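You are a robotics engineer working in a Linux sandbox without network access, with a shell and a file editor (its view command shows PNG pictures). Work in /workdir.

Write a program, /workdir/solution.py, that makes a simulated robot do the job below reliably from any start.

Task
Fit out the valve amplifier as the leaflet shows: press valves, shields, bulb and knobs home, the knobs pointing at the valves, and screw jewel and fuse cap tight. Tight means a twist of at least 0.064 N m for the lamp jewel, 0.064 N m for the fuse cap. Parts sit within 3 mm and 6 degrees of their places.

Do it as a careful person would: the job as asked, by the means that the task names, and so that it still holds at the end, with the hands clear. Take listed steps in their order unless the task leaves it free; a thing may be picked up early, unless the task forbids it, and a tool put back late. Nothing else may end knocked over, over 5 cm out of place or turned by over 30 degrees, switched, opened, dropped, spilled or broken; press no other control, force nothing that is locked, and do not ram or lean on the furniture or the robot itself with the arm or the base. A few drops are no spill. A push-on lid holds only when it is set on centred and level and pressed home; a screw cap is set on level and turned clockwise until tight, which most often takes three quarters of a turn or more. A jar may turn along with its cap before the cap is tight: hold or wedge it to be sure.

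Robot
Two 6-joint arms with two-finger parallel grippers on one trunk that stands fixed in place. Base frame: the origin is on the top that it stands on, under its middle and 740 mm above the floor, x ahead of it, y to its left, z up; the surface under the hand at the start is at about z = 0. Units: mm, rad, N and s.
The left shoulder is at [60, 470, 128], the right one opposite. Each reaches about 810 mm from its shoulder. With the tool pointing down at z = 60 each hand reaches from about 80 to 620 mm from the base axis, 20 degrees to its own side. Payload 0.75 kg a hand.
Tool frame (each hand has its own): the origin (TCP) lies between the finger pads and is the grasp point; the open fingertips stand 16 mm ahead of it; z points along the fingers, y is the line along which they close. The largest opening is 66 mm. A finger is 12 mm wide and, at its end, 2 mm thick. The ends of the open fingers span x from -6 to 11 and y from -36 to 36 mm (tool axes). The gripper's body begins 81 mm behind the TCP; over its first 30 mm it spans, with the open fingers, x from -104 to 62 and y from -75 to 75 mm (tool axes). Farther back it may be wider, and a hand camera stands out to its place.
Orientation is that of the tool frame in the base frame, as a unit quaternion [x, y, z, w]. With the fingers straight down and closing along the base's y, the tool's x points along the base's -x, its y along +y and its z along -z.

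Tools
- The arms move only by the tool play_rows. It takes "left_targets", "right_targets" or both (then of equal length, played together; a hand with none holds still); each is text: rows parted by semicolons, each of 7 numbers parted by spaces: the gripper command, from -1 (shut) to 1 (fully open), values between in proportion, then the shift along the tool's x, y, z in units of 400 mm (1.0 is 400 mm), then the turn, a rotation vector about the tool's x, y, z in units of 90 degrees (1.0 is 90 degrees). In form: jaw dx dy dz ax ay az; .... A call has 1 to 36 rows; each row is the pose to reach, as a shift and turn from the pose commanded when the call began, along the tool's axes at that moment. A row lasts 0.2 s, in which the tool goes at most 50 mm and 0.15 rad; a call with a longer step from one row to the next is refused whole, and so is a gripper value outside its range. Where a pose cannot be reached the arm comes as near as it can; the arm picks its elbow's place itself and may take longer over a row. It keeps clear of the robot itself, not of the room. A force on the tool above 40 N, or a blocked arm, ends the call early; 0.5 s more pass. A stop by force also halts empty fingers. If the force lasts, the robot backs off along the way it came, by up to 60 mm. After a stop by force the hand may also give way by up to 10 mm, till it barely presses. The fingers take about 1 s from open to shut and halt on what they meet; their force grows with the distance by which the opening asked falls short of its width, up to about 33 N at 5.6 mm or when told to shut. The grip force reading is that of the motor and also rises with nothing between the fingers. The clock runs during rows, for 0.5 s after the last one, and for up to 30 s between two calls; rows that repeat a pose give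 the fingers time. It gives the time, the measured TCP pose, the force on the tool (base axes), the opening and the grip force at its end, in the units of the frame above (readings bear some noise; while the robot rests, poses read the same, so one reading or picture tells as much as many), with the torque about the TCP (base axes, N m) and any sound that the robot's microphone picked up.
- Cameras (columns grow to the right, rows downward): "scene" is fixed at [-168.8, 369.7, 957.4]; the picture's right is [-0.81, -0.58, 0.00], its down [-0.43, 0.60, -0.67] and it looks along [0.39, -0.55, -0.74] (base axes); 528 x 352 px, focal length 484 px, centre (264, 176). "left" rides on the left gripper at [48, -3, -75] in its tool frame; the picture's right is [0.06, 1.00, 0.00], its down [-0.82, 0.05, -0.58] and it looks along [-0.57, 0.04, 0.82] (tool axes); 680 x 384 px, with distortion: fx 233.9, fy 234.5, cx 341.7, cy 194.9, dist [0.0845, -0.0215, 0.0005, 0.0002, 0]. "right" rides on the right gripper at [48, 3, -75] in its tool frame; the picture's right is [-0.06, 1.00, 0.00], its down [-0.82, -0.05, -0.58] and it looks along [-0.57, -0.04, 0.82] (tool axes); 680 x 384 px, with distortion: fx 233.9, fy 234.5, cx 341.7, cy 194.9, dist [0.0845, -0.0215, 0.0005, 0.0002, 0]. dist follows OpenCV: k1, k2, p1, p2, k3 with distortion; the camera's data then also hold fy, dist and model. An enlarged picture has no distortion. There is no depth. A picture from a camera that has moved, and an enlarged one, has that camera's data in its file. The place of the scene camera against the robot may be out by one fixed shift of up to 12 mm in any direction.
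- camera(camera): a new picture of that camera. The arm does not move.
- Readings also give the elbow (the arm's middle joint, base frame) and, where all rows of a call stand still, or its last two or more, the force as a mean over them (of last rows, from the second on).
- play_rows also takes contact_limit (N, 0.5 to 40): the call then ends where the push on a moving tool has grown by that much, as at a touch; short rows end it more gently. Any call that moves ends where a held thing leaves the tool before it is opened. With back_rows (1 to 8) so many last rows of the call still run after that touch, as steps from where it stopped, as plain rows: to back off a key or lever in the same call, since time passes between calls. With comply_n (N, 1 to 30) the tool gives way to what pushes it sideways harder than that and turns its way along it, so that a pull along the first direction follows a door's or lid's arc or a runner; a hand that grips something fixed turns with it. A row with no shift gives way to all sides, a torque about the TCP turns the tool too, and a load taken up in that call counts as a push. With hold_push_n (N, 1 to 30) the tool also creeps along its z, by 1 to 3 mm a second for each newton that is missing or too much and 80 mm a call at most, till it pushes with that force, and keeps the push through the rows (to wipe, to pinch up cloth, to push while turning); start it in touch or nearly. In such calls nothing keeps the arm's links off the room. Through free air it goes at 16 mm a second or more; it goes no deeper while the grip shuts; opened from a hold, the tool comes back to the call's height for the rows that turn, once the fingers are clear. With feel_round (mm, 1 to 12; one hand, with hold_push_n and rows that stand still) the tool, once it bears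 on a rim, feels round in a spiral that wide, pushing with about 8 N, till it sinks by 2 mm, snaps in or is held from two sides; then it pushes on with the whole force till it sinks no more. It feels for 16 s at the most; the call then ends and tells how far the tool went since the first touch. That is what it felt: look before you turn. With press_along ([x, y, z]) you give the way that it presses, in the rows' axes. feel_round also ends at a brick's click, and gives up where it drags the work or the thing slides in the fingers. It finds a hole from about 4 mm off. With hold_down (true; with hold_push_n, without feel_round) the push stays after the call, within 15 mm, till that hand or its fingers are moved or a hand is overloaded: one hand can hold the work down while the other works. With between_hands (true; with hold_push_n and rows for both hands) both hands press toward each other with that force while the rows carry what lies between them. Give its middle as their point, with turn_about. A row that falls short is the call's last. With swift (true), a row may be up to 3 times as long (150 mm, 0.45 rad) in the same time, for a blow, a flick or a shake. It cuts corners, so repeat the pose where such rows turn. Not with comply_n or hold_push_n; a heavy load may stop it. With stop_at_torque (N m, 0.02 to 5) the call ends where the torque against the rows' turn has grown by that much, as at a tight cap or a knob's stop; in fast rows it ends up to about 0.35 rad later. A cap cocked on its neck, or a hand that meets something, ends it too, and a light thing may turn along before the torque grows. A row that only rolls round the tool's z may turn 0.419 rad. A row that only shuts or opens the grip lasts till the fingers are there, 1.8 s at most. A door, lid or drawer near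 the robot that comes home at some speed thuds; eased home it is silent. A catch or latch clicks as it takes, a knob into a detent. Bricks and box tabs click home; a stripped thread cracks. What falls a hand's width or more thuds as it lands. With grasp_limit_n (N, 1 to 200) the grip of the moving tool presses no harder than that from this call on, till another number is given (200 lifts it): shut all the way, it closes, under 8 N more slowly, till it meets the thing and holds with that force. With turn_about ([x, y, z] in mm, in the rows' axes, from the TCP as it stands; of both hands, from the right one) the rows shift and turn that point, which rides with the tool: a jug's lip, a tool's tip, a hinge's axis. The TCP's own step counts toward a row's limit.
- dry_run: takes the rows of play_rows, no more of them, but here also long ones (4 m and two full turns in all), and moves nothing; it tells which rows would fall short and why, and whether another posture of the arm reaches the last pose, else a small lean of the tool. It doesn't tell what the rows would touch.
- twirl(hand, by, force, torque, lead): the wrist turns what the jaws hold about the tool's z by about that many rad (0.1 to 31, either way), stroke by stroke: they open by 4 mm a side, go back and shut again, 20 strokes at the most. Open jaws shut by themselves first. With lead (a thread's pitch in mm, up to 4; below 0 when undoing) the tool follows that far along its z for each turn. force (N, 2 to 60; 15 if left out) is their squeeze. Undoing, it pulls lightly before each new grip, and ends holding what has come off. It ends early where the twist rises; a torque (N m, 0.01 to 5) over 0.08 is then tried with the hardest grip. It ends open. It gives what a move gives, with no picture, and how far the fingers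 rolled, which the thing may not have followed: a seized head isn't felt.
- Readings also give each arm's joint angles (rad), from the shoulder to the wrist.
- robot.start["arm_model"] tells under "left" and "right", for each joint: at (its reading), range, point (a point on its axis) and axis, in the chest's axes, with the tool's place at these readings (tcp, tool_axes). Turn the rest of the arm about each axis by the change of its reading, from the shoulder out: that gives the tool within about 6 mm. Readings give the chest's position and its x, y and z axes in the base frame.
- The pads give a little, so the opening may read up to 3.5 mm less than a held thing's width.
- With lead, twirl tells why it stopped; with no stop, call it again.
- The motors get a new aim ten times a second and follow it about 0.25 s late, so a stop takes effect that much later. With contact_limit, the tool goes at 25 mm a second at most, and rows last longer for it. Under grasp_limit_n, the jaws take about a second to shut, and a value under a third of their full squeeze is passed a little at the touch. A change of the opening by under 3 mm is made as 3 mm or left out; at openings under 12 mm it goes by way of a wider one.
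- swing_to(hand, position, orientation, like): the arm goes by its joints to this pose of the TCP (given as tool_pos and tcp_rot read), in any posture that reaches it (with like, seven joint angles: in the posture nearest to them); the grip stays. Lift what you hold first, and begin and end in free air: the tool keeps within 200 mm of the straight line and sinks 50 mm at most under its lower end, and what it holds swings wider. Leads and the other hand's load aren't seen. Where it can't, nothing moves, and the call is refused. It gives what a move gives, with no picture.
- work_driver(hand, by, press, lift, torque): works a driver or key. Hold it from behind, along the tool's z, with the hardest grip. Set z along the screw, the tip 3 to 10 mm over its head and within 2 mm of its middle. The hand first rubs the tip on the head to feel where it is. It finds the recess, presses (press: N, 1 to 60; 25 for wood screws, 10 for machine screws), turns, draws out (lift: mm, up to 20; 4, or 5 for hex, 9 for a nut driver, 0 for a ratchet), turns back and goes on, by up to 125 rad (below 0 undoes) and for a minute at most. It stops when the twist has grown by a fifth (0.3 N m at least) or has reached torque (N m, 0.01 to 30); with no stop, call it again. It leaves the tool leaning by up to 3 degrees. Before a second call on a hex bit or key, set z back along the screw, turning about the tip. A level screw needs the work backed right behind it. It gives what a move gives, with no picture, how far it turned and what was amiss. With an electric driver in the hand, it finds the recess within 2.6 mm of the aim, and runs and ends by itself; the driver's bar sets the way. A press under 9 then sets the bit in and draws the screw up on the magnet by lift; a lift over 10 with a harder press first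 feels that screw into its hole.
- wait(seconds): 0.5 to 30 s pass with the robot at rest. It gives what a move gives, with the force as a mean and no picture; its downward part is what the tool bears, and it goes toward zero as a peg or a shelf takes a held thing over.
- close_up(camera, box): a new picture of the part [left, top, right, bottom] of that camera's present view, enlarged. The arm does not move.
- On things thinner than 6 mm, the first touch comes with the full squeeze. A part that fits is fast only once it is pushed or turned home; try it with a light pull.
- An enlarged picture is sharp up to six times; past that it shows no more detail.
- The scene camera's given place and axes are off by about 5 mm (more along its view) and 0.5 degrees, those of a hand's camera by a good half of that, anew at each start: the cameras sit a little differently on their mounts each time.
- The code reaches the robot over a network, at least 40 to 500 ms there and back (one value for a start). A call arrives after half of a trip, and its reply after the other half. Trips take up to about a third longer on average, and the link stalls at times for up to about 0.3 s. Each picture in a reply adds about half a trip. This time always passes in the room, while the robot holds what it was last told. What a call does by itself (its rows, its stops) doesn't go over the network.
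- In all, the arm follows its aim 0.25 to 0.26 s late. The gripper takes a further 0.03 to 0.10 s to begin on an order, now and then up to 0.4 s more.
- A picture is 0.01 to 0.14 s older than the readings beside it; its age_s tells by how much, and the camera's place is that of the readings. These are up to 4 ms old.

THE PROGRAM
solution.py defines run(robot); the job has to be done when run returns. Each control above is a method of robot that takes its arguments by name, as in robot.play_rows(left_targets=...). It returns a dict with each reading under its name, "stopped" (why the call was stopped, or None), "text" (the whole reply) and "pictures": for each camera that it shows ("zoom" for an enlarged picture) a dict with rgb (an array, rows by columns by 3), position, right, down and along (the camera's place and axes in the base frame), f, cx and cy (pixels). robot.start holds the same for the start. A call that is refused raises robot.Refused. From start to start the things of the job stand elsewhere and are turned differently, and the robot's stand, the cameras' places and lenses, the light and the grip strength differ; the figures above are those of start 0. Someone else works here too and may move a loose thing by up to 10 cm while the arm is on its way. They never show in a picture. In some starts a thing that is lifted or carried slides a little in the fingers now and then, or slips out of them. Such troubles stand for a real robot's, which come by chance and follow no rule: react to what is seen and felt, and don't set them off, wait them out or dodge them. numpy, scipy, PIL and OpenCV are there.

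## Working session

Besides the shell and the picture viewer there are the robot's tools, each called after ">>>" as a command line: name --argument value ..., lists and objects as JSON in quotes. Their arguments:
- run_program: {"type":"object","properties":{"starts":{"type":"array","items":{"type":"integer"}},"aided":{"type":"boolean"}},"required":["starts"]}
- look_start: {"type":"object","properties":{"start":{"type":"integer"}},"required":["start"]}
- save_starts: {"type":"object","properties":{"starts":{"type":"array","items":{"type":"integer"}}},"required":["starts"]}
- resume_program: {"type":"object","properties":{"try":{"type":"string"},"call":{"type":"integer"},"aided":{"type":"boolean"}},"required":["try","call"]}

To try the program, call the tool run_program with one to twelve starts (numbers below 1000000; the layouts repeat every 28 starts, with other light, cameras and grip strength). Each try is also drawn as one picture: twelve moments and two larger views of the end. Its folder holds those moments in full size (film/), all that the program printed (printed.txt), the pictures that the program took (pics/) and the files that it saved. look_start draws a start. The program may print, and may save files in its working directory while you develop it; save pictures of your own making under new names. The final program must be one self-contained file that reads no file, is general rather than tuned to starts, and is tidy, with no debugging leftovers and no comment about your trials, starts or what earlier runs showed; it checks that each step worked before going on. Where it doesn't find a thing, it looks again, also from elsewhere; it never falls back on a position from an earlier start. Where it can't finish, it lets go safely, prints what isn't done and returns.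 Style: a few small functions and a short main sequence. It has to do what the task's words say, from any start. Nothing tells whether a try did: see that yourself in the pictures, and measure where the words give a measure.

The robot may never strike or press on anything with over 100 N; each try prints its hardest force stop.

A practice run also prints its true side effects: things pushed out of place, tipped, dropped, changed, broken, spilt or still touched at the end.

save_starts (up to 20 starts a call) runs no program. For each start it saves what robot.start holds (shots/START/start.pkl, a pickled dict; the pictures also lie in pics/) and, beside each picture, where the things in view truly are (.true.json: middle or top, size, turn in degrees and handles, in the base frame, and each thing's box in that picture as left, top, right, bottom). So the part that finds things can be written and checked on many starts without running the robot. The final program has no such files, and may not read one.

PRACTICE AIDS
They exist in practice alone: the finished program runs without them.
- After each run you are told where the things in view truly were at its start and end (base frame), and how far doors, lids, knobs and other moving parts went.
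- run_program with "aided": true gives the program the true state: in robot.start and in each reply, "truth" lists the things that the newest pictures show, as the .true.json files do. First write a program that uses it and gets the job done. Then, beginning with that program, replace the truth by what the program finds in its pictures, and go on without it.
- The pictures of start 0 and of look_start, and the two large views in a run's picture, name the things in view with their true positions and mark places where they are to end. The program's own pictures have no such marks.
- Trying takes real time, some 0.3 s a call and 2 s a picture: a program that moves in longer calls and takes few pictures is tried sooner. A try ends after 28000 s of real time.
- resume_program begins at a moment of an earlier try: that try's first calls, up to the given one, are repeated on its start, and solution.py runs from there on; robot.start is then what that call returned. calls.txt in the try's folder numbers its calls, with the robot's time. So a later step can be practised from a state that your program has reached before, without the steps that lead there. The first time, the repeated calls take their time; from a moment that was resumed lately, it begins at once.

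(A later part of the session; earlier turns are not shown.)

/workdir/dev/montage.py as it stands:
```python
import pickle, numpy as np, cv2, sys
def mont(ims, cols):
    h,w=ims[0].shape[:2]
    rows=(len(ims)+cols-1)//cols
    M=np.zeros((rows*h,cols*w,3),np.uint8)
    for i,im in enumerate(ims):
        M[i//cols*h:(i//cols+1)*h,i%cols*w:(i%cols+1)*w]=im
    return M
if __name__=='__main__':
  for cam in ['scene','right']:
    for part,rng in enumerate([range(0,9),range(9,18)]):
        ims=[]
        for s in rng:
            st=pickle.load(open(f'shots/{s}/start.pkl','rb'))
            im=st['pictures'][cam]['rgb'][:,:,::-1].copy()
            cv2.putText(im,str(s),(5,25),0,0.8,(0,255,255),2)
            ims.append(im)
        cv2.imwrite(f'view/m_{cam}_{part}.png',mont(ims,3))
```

View /workdir/view/a.png

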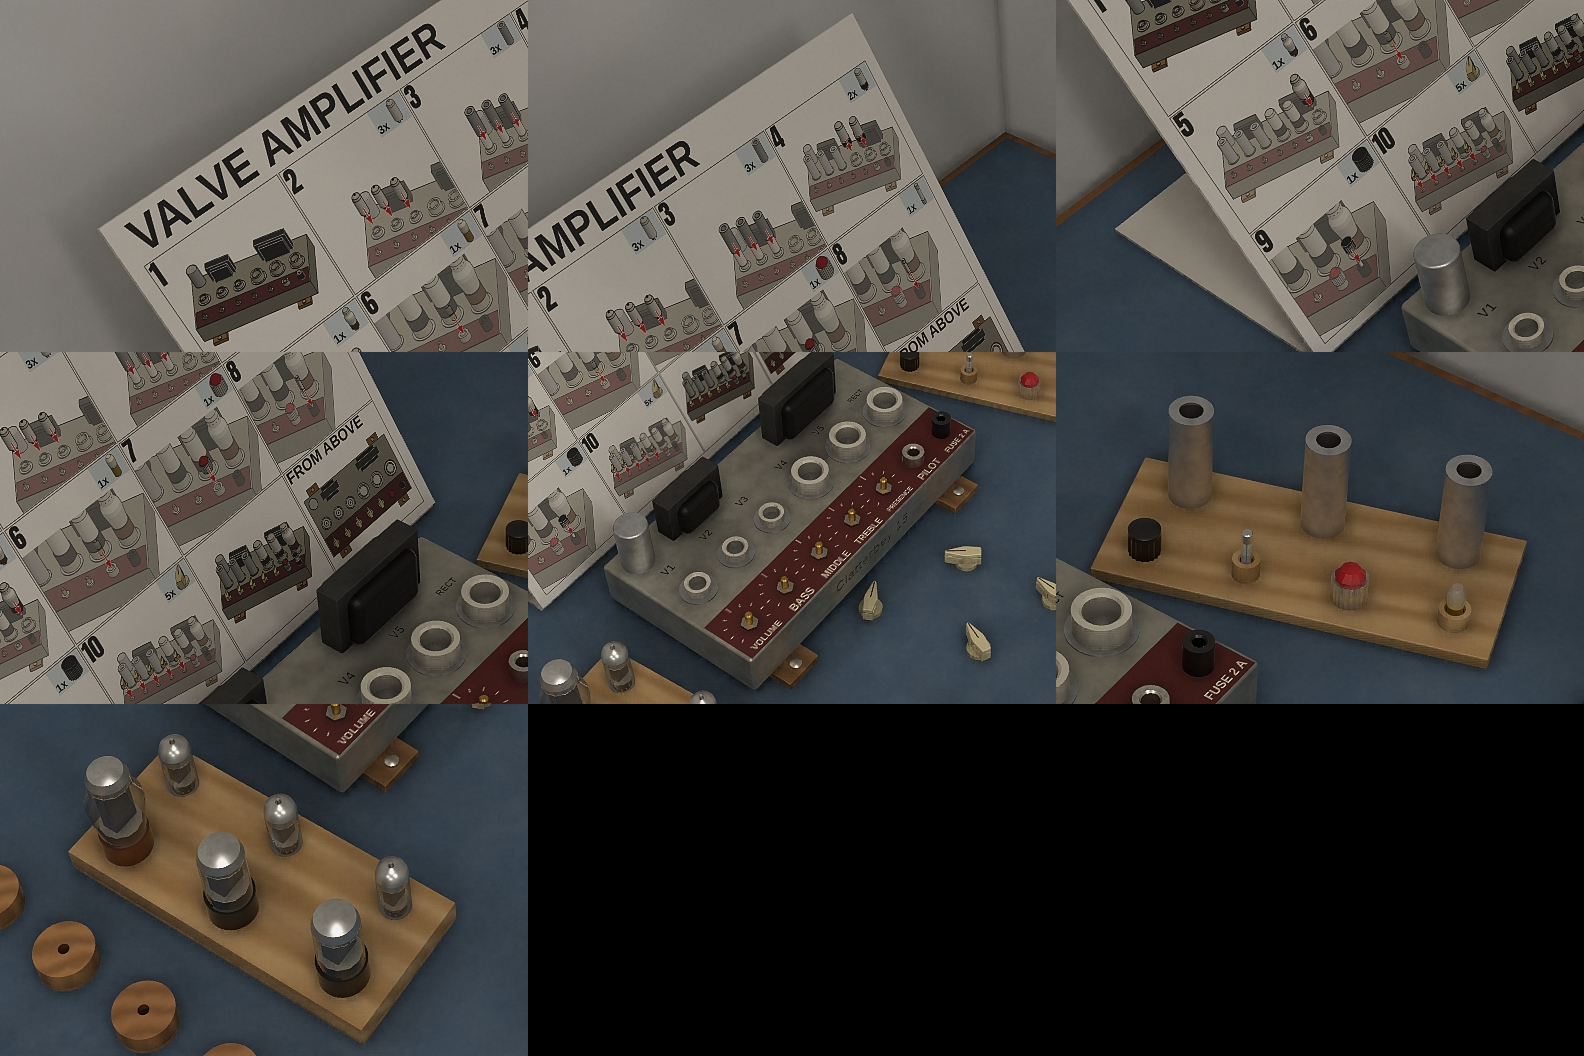

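View /workdir/view/b.png

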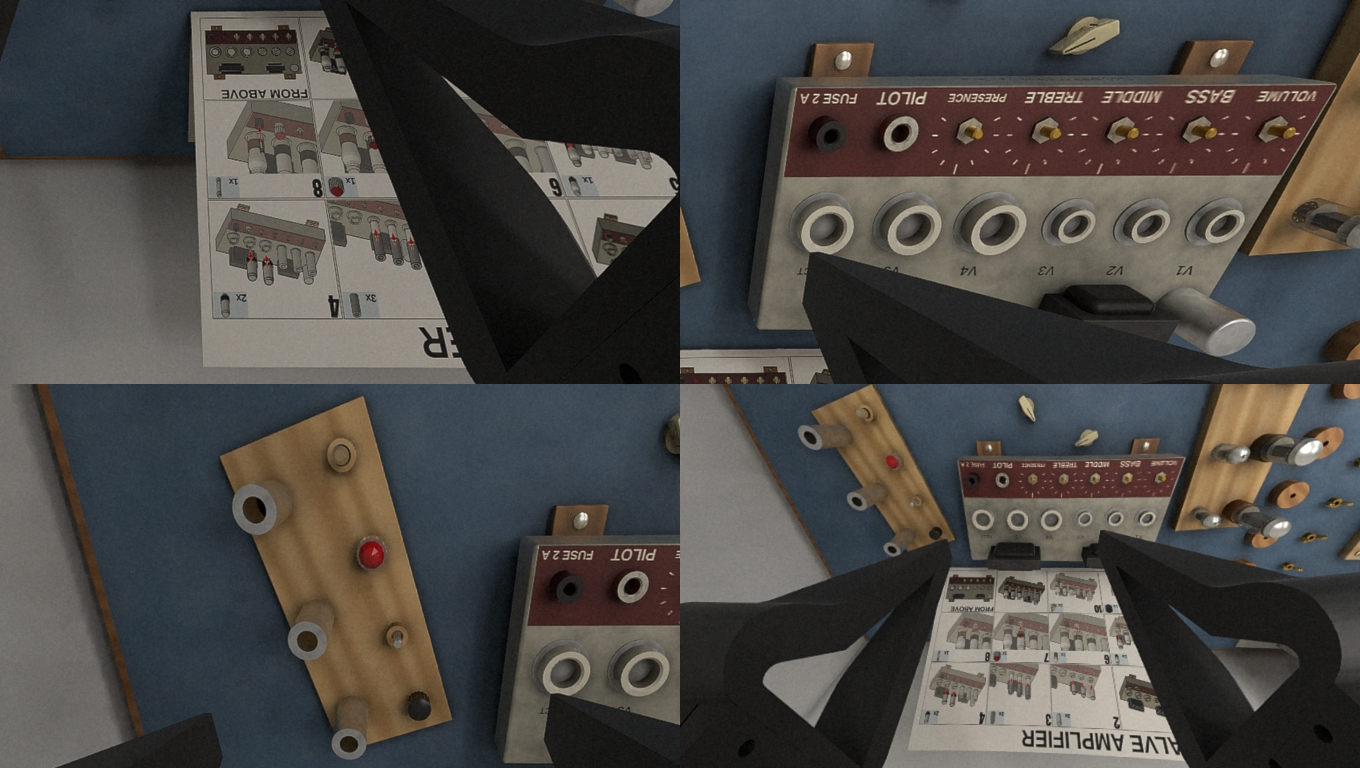

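```bash
cd /workdir; cat > dev/lib.py <<'E'
import numpy as np, pickle, time, sys, os, cv2
from scipy.spatial.transform import Rotation as Rot
np.set_printoptions(precision=2, suppress=True, linewidth=160)
def T(R=None,p=None):
    M=np.eye(4)
    if R is not None: M[:3,:3]=R
    if p is not None: M[:3,3]=p
    return M
def rv(v): return Rot.from_rotvec(v).as_matrix()
def logR(R): return Rot.from_matrix(R).as_rotvec()
inv=np.linalg.inv
DOWN=np.diag([-1.,1,-1])
def tool_R(yaw=0,pitch=0,roll=0):
    """degrees; pitch>0: the fingers lean outward (towards tool -x)"""
    return rv([0,0,np.radians(yaw)])@rv([0,-np.radians(pitch),0])@rv([np.radians(roll),0,0])@DOWN
class Kin:
    def __init__(s,start,side):
        m=start['arm_model'][side]; k=[0,1,3,4,5,6]
        C=T(np.array(start['chest axes']).T,start['chest position'])
        s.at=np.array(m['at'])[k]; s.range=np.array(m['range'])[k]
        s.pt=np.array(m['point'])[k]@C[:3,:3].T+C[:3,3]
        ax=np.array(m['axis'])[k]@C[:3,:3].T; s.ax=ax/np.linalg.norm(ax,axis=1)[:,None]
        s.T0=C@T(Rot.from_matrix(np.array(m['tool_axes']).T).as_matrix(),m['tcp'])
    def fk(s,q,jac=False):
        M=np.eye(4); A=[];P=[]
        for i in range(6):
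            A.append(M[:3,:3]@s.ax[i]); P.append(M[:3,:3]@s.pt[i]+M[:3,3])
            R=rv(s.ax[i]*(q[i]-s.at[i])); M=M@T(R,s.pt[i]-R@s.pt[i])
        M=M@s.T0
        if not jac: return M
        A=np.array(A);P=np.array(P)
        return M,np.vstack([np.cross(A,M[:3,3]-P).T,A.T])
    def ik(s,G,q):
        q=np.array(q,float)
        for _ in range(60):
            M,J=s.fk(q,True)
            e=np.r_[G[:3,3]-M[:3,3],200*logR(G[:3,:3]@M[:3,:3].T)]
            if np.linalg.norm(e)<0.01: break
            J[3:]*=200
            d=np.linalg.solve(J.T@J+25*np.eye(6),J.T@e)
            d*=min(1,0.4/np.abs(d).max())
            q=np.clip(q+d,s.range[:,0],s.range[:,1])
        return q,np.linalg.norm(e)
class Arm:
    def __init__(s,robot,side='right'):
        s.r=robot; s.side=side; s.kin=Kin(robot.start,side); s.jaw=1.0; s.log=[]
        s.take(robot.start); s.cmd=s.pose.copy()
    def take(s,r):
        s.last=r; n=s.side
        s.pose=T(Rot.from_quat(r[n+'_tcp_rot']).as_matrix(),r[n+'_tool_pos'])
        s.q=np.array(r[n+'_joint angles'])[[0,1,3,4,5,6]]
        s.force=np.array(r[n+'_contact_force']); s.torque=np.array(r[n+'_torque']); s.opening=r[n+'_opening']; s.grip=r[n+'_finger_force']
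        s.time=r['time_s']
    def rows(s,poses,jaws=None,**kw):
        txt=[]
        for i,G in enumerate(poses):
            D=inv(s.cmd)@G
            j=s.jaw if jaws is None else jaws[i]
            txt.append(' '.join('%.5f'%v for v in [j,*(D[:3,3]/400),*(logR(D[:3,:3])/(np.pi/2))]))
        r=s.r.play_rows(**{s.side+'_targets':';'.join(txt)},**kw)
        s.take(r); s.cmd=poses[-1].copy()
        if jaws is not None: s.jaw=jaws[-1]
        if r['stopped']:
            print('STOPPED',r['stopped']); s.cmd=s.pose.copy()
        return r
    def path(s,G,step=40,turn=0.12,A=None):
        A=s.cmd if A is None else A
        w=logR(G[:3,:3]@A[:3,:3].T); d=G[:3,3]-A[:3,3]
        n=max(1,int(np.ceil(max(np.linalg.norm(d)/step,np.linalg.norm(w)/turn))))
        return [T(rv(w*k/n)@A[:3,:3],A[:3,3]+d*k/n) for k in range(1,n+1)]
    def goto(s,G,step=40,turn=0.12,hold=1,**kw):
        P=s.path(G,step,turn)+[G]*hold
        for i in range(0,len(P),36):
            r=s.rows(P[i:i+36],**kw)
            if r['stopped']: break
        return r
    def open(s,mm,**kw):
        j=np.clip(mm/33-1,-1,1)
        return s.rows([s.cmd],[j],**kw)
    def pic(s,box=None,tag='',cam=None):
        cam=cam or s.side
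        r=s.r.camera(camera=cam) if box is None else s.r.close_up(camera=cam,box=[int(v) for v in box])
        p=list(r['pictures'].values())[0]
        p=dict(p,pose=s.pose.copy(),cmd=s.cmd.copy(),q=s.q.copy(),tag=tag,opening=s.opening,box=box,cam=cam,truth=r.get('truth'))
        s.log.append(p); return p
    def save(s,name='log.pkl'):
        pickle.dump(s.log,open(name,'wb'))
    def show(s,tag=''):
        D=s.pose[:3,3]-s.cmd[:3,3]
        print(tag,'t',s.time,'pos',s.pose[:3,3],'lag',D,np.degrees(logR(s.pose[:3,:3]@s.cmd[:3,:3].T)),'F',s.force,'Tq',s.torque,'open',s.opening,s.grip,'q',s.q)
E
python3 - <<'E'
import sys; sys.path.insert(0,'/workdir/dev')
from lib import *
st=pickle.load(open('/workdir/shots/0/start.pkl','rb'))
k=Kin(st,'right')
print(k.fk(np.array([0.723, -0.066, 1.279, -0.003, 1.946, 0.717])))
for side in ('right','left'):
  k=Kin(st,side)
  for p in [(460,77,130),(380,60,130),(460,77,100),(460,20,100),(150,-27,100),(554,-457,110),(430,-130,150),(550,-200,150),(150,-220,10)]:
    sh=k.pt[1]; az=np.degrees(np.arctan2(p[1]-sh[1],p[0]-sh[0]))
    out=[]
    for pitch in (0,10,20,30,40,50):
        q,e=k.ik(T(tool_R(az,pitch),p),[np.radians(az)*(1 if side=='right' else -1),0,1.5,0,1.5,0]); out.append(round(e))
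    print(side,p,round(az),round(np.hypot(p[1]-sh[1],p[0]-sh[0])),out)
E
```

```text
[[  -1.     -0.     -0.01  298.43]
 [  -0.      1.     -0.01 -260.45]
 [   0.01   -0.01   -1.    336.69]
 [   0.      0.      0.      1.  ]]
right (460, 77, 130) 54 678 [102, 69, 35, 0, 0, 0]
right (380, 60, 130) 59 619 [48, 15, 0, 0, 0, 0]
right (460, 77, 100) 54 678 [94, 61, 29, 0, 0, 0]
right (460, 20, 100) 51 632 [52, 20, 0, 0, 0, 0]
right (150, -27, 100) 79 452 [0, 0, 0, 0, 0, 0]
right (554, -457, 110) 2 494 [0, 0, 0, 0, 0, 0]
right (430, -130, 150) 43 502 [0, 0, 0, 0, 0, 0]
right (550, -200, 150) 29 559 [0, 0, 0, 0, 0, 0]
right (150, -220, 10) 70 266 [0, 0, 0, 0, 0, 0]
left (460, 77, 130) -44 561 [0, 0, 0, 0, 0, 0]
left (380, 60, 130) -52 520 [0, 0, 0, 0, 0, 0]
left (460, 77, 100) -44 561 [0, 0, 0, 0, 0, 0]
left (460, 20, 100) -48 602 [25, 0, 0, 0, 0, 0]
left (150, -27, 100) -80 505 [0, 0, 0, 0, 0, 0]
left (554, -457, 110) -62 1051 [443, 412, 380, 348, 320, 300]
left (430, -130, 150) -58 705 [133, 100, 66, 33, 0, 0]
left (550, -200, 150) -54 830 [250, 216, 182, 149, 118, 88]
left (150, -220, 10) -83 696 [94, 63, 86, 0, 0, 0]
```

```bash
cd /workdir; cat > solution.py <<'E'
import sys; sys.path.insert(0,'/workdir/dev')
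from lib import *
def run(robot):
    a=Arm(robot)
    def at(p,yaw=0,pitch=0,roll=0,boxes=(),tag=''):
        G=T(tool_R(yaw,pitch,roll),p); q,e=a.kin.ik(G,a.q)
        if e>1: print('unreachable',p,yaw,pitch,e); return
        a.goto(G); a.show(tag); a.pic(tag=tag)
        for b in boxes: a.pic(b,tag)
    up=[200,20,480,178]
    at([330,-260,250],0,45,tag='leaflet',boxes=[[250,60,430,162],[250,130,430,232],[250,200,430,302]])
    at([400,-250,200],0,0,tag='c1',boxes=[[170,0,510,192]])
    at([400,-250,150],0,0,tag='c2',boxes=[[170,0,510,192]])
    at([400,-190,130],0,0,tag='c3',boxes=[up])
    at([400,-330,130],0,0,tag='c4',boxes=[up])
    at([380,-330,110],0,30,tag='c5',boxes=[up])
    at([380,-190,110],0,30,tag='c6',boxes=[up])
    at([340,-250,130],40,30,tag='c7',boxes=[up])
    at([340,-250,130],-40,20,tag='c8',boxes=[up])
    at([290,-190,80],0,0,tag='k1',boxes=[[270,60,410,140]])
    at([280,-190,40],0,30,tag='k2',boxes=[[270,90,410,170]])
    at([280,-190,160],0,0,tag='k3')
    at([320,-20,150],60,25,tag='v1',boxes=[up])
    at([300,-30,120],60,45,tag='v2',boxes=[up])
    at([280,-190,200],0,0,tag='k4')
    at([380,-480,160],0,0,tag='s1',boxes=[up])
    at([340,-460,110],-60,25,tag='s2',boxes=[up])
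    a.pic(cam='scene'); a.pic([240,20,400,160],cam='scene')
    a.save()
E
```

```text
(no output)
```

>>> run_program --starts '[0]'

```text
start 0: the program ran to its end; ended at 39 s after 53 calls; force stops 0; side effects: none; picture: runs/004_start0/film.png
truly, at the start (base frame, mm): glass fuse middle [365.0, -450.0, 24.0], turned -72.0 degrees; small valve middle [212.0, -6.0, 43.0], turned -86.0 degrees; valve shield middle [277.0, -535.0, 40.0], turned -72.0 degrees; small valve middle [297.0, 0.0, 43.0], turned -86.0 degrees; valve shield middle [353.0, -511.0, 40.0], turned -72.0 degrees; small valve middle [382.0, 6.0, 43.0], turned -86.0 degrees; valve shield middle [429.0, -486.0, 40.0], turned -72.0 degrees; power valve middle [209.0, 48.0, 49.0], turned -86.0 degrees; power valve middle [293.0, 54.0, 49.0], turned -86.0 degrees; rectifier valve middle [378.0, 60.0, 57.0], turned -86.0 degrees; pilot bulb middle [251.0, -487.0, 21.0], turned -72.0 degrees; lamp jewel middle [308.0, -469.0, 20.0], turned -72.0 degrees; fuse cap middle [422.0, -431.0, 17.0], turned -72.0 degrees; pointer knob middle [166.0, -122.0, 8.0], turned -55.0 degrees; pointer knob middle [279.0, -182.0, 8.0], turned -154.0 degrees; pointer knob middle [184.0, -200.0, 8.0], turned -115.0 degrees
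truly, at the end (base frame, mm): glass fuse middle [365.0, -450.0, 24.0], turned -72.0 degrees; small valve middle [212.0, -6.0, 43.0], turned -86.0 degrees; valve shield middle [277.0, -535.0, 40.0], turned -72.0 degrees; small valve middle [297.0, 0.0, 43.0], turned -86.0 degrees; valve shield middle [353.0, -511.0, 40.0], turned -72.0 degrees; small valve middle [382.0, 6.0, 43.0], turned -86.0 degrees; valve shield middle [429.0, -486.0, 40.0], turned -72.0 degrees; power valve middle [209.0, 48.0, 49.0], turned -86.0 degrees; power valve middle [293.0, 54.0, 49.0], turned -86.0 degrees; rectifier valve middle [378.0, 60.0, 57.0], turned -86.0 degrees; pilot bulb middle [251.0, -487.0, 21.0], turned -72.0 degrees; lamp jewel middle [308.0, -469.0, 20.0], turned -72.0 degrees; fuse cap middle [422.0, -431.0, 17.0], turned -72.0 degrees; pointer knob middle [166.0, -122.0, 8.0], turned -55.0 degrees; pointer knob middle [279.0, -182.0, 8.0], turned -154.0 degrees; pointer knob middle [184.0, -200.0, 8.0], turned -115.0 degrees
 Tq [-0.12  0.06 -0.01] open 66.0 0.1 q [ 0.58  0.18  1.59 -0.01  1.37  0.58]
c3 t 7.7 pos [ 398.1 -193.5  127.7] lag [-1.9 -3.5 -2.3] [-1.03  0.34  0.11] F [-3.5 -3.5 -0.1] Tq [-0.13  0.11  0.  ] open 66.0 0.1 q [ 0.69  0.31  1.49 -0.01  1.36  0.69]
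c4 t 9.6 pos [ 401.3 -330.8  124.8] lag [ 1.3 -0.8 -5.2] [-0.8   0.8  -0.34] F [5.4 2.  1. ] Tq [-0.11  0.11 -0.05] open 66.0 0.1 q [ 0.39  0.1   1.8  -0.01  1.26  0.4 ]
c5 t 11.6 pos [ 381.2 -331.5  107.1] lag [ 1.2 -1.5 -2.9] [-0.75  0.45 -0.32] F [4.5 1.5 0.5] Tq [-0.09  0.12 -0.1 ] open 66.0 0.0 q [ 0.56 -0.18  2.28 -0.47  0.65  0.89]
c6 t 13.4 pos [ 379.  -193.5  107.9] lag [-1.  -3.5 -2.1] [-0.69  0.09 -0.07] F [-2.2 -3.2 -0.9] Tq [ 0.15 -0.05  0.06] open 66.0 0.2 q [ 0.9   0.1   1.96 -0.56  0.84  1.23]
c7 t 15.6 pos [ 341.8 -249.2  126.8] lag [ 1.8  0.8 -3.2] [-0.64 -0.08 -0.09] F [ 3.8  2.3 -0.8] Tq [ 0.03 -0.05  0.  ] open 66.0 0.0 q [ 0.66 -0.23  2.26  0.02  0.59 -0.05]
c8 t 19.0 pos [ 339.  -252.3  127.9] lag [-1.  -2.3 -2.1] [-0.67 -0.08  0.36] F [-3.5 -3.9 -1.2] Tq [ 0.08 -0.09  0.07] open 66.0 0.1 q [ 0.86  0.03  1.92 -0.38  1.22  1.69]
k1 t 21.4 pos [ 290.5 -194.    79.4] lag [ 0.5 -4.  -0.6] [-0.69 -0.11 -0.57] F [-2.4 -2.4  0.9] Tq [-0.09 -0.01  0.  ] open 66.0 0.0 q [ 0.88  0.12  1.93 -0.01  1.1   0.89]
k2 t 23.5 pos [ 281.9 -190.3   42. ] lag [ 1.9 -0.3  2. ] [ 0.15 -0.49 -0.55] F [-2.8 -0.5  4. ] Tq [-0.02  0.05 -0.16] open 66.0 0.1 q [ 1.16  0.09  2.24 -0.76  0.74  1.73]
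k3 t 25.6 pos [ 279.6 -192.8  156.6] lag [-0.4 -2.8 -3.4] [-1.03 -0.23  0.11] F [-2.8 -3.4 -2.1] Tq [ 0.12 -0.15 -0.01] open 66.0 0.0 q [ 0.91  0.02  1.79 -0.01  1.34  0.91]
v1 t 28.5 pos [320.2 -24.5 145.2] lag [ 0.2 -4.5 -4.8] [-1.03 -0.1  -0.14] F [-1.5 -3.2  0.8] Tq [-0.12  0.02 -0.03] open 66.0 0.0 q [ 1.04  0.29  1.52 -0.01  0.91  0.  ]
v2 t 30.1 pos [302.3 -31.9 108.5] lag [  2.3  -1.9 -11.5] [-1.91  0.25 -0.  ] F [ 2.8  4.7 -0.5] Tq [-0.1   0.09 -0.04] open 66.0 0.0 q [ 1.08  0.17  1.96 -0.12  0.26  0.12]
k4 t 33.3 pos [ 279.9 -190.5  191.6] lag [-0.1 -0.5 -8.4] [-1.38  0.23  0.46] F [-0.7  0.3 -2.6] Tq [ 0.08 -0.14  0.02] open 66.0 0.0 q [ 0.91  0.01  1.68 -0.01  1.47  0.9 ]
s1 t 35.9 pos [ 377.  -479.8  158.8] lag [-3.   0.2 -1.2] [ 0.11  0.57 -0.11] F [-3.2  0.  -0.2] Tq [-0.03  0.15 -0.02] open 66.0 0.1 q [-0.03 -0.1   1.92  0.    1.33 -0.03]
s2 t 38.9 pos [ 342.9 -459.5  112.7] lag [2.9 0.5 2.7] [ 0.19 -0.48 -0.16] F [-0.1 -0.5  2.4] Tq [ 0.08 -0.05  0.  ] open 66.0 0.0 q [ 0.34 -0.24  2.29 -0.5   1.05  1.63]
```

```bash
cd /workdir; cat > dev/showlog.py <<'E'
import sys,pickle,cv2,numpy as np
sys.path.insert(0,'/workdir/dev')
from montage import mont
def show(L,idx,out,cols=2,gain=1.3):
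    ims=[]
    for i in idx:
        p=L[i]; im=np.zeros((385,680,3),np.uint8); r=p['rgb'][:385,:680,::-1]; im[:r.shape[0],:r.shape[1]]=np.clip(r*gain,0,255)
        cv2.putText(im,f"{i} {p['tag']}",(5,20),0,0.6,(0,255,255),2); ims.append(im)
    cv2.imwrite(out,mont(ims,cols))
if __name__=='__main__':
    L=pickle.load(open(sys.argv[1],'rb')); print(len(L))
    a,b=int(sys.argv[2]),int(sys.argv[3])
    show(L,range(a,min(b,len(L))),sys.argv[4],int(sys.argv[5]) if len(sys.argv)>5 else 2)
E
head -3 runs/004_start0/printed.txt
python3 dev/showlog.py runs/004_start0/log.pkl 0 6 view/a.png; python3 dev/showlog.py runs/004_start0/log.pkl 6 12 view/b.png; python3 dev/showlog.py runs/004_start0/log.pkl 12 20 view/c.png;  python3 dev/showlog.py runs/004_start0/log.pkl 20 28 view/d.png; python3 dev/showlog.py runs/004_start0/log.pkl 28 36 view/e.png
```

```text
leaflet t 2.2 pos [ 330.6 -260.8  252.2] lag [ 0.6 -0.8  2.2] [-0.19 -0.18 -0.45] F [-0.3  0.7  0.7] Tq [-0.08  0.12 -0.08] open 66.0 0.1 q [ 1.02 -0.36  2.06 -0.75  1.11  1.26]
c1 t 4.9 pos [ 399.4 -251.8  198.9] lag [-0.6 -1.8 -1.1] [-0.69  0.   -0.23] F [-4.3 -3.  -1.7] Tq [ 0.04 -0.12  0.01] open 66.0 0.0 q [ 0.58  0.15  1.47 -0.01  1.52  0.58]
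c2 t 6.3 pos [ 401.3 -250.5  153.4] lag [ 1.3 -0.5  3.4] [-0.34 -0.46 -0.11] F [0.4 0.2 2.4] Tq [-0.12  0.06 -0.01] open 66.0 0.1 q [ 0.58  0.18  1.59 -0.01  1.37  0.58]
36
36
36
36
36
```

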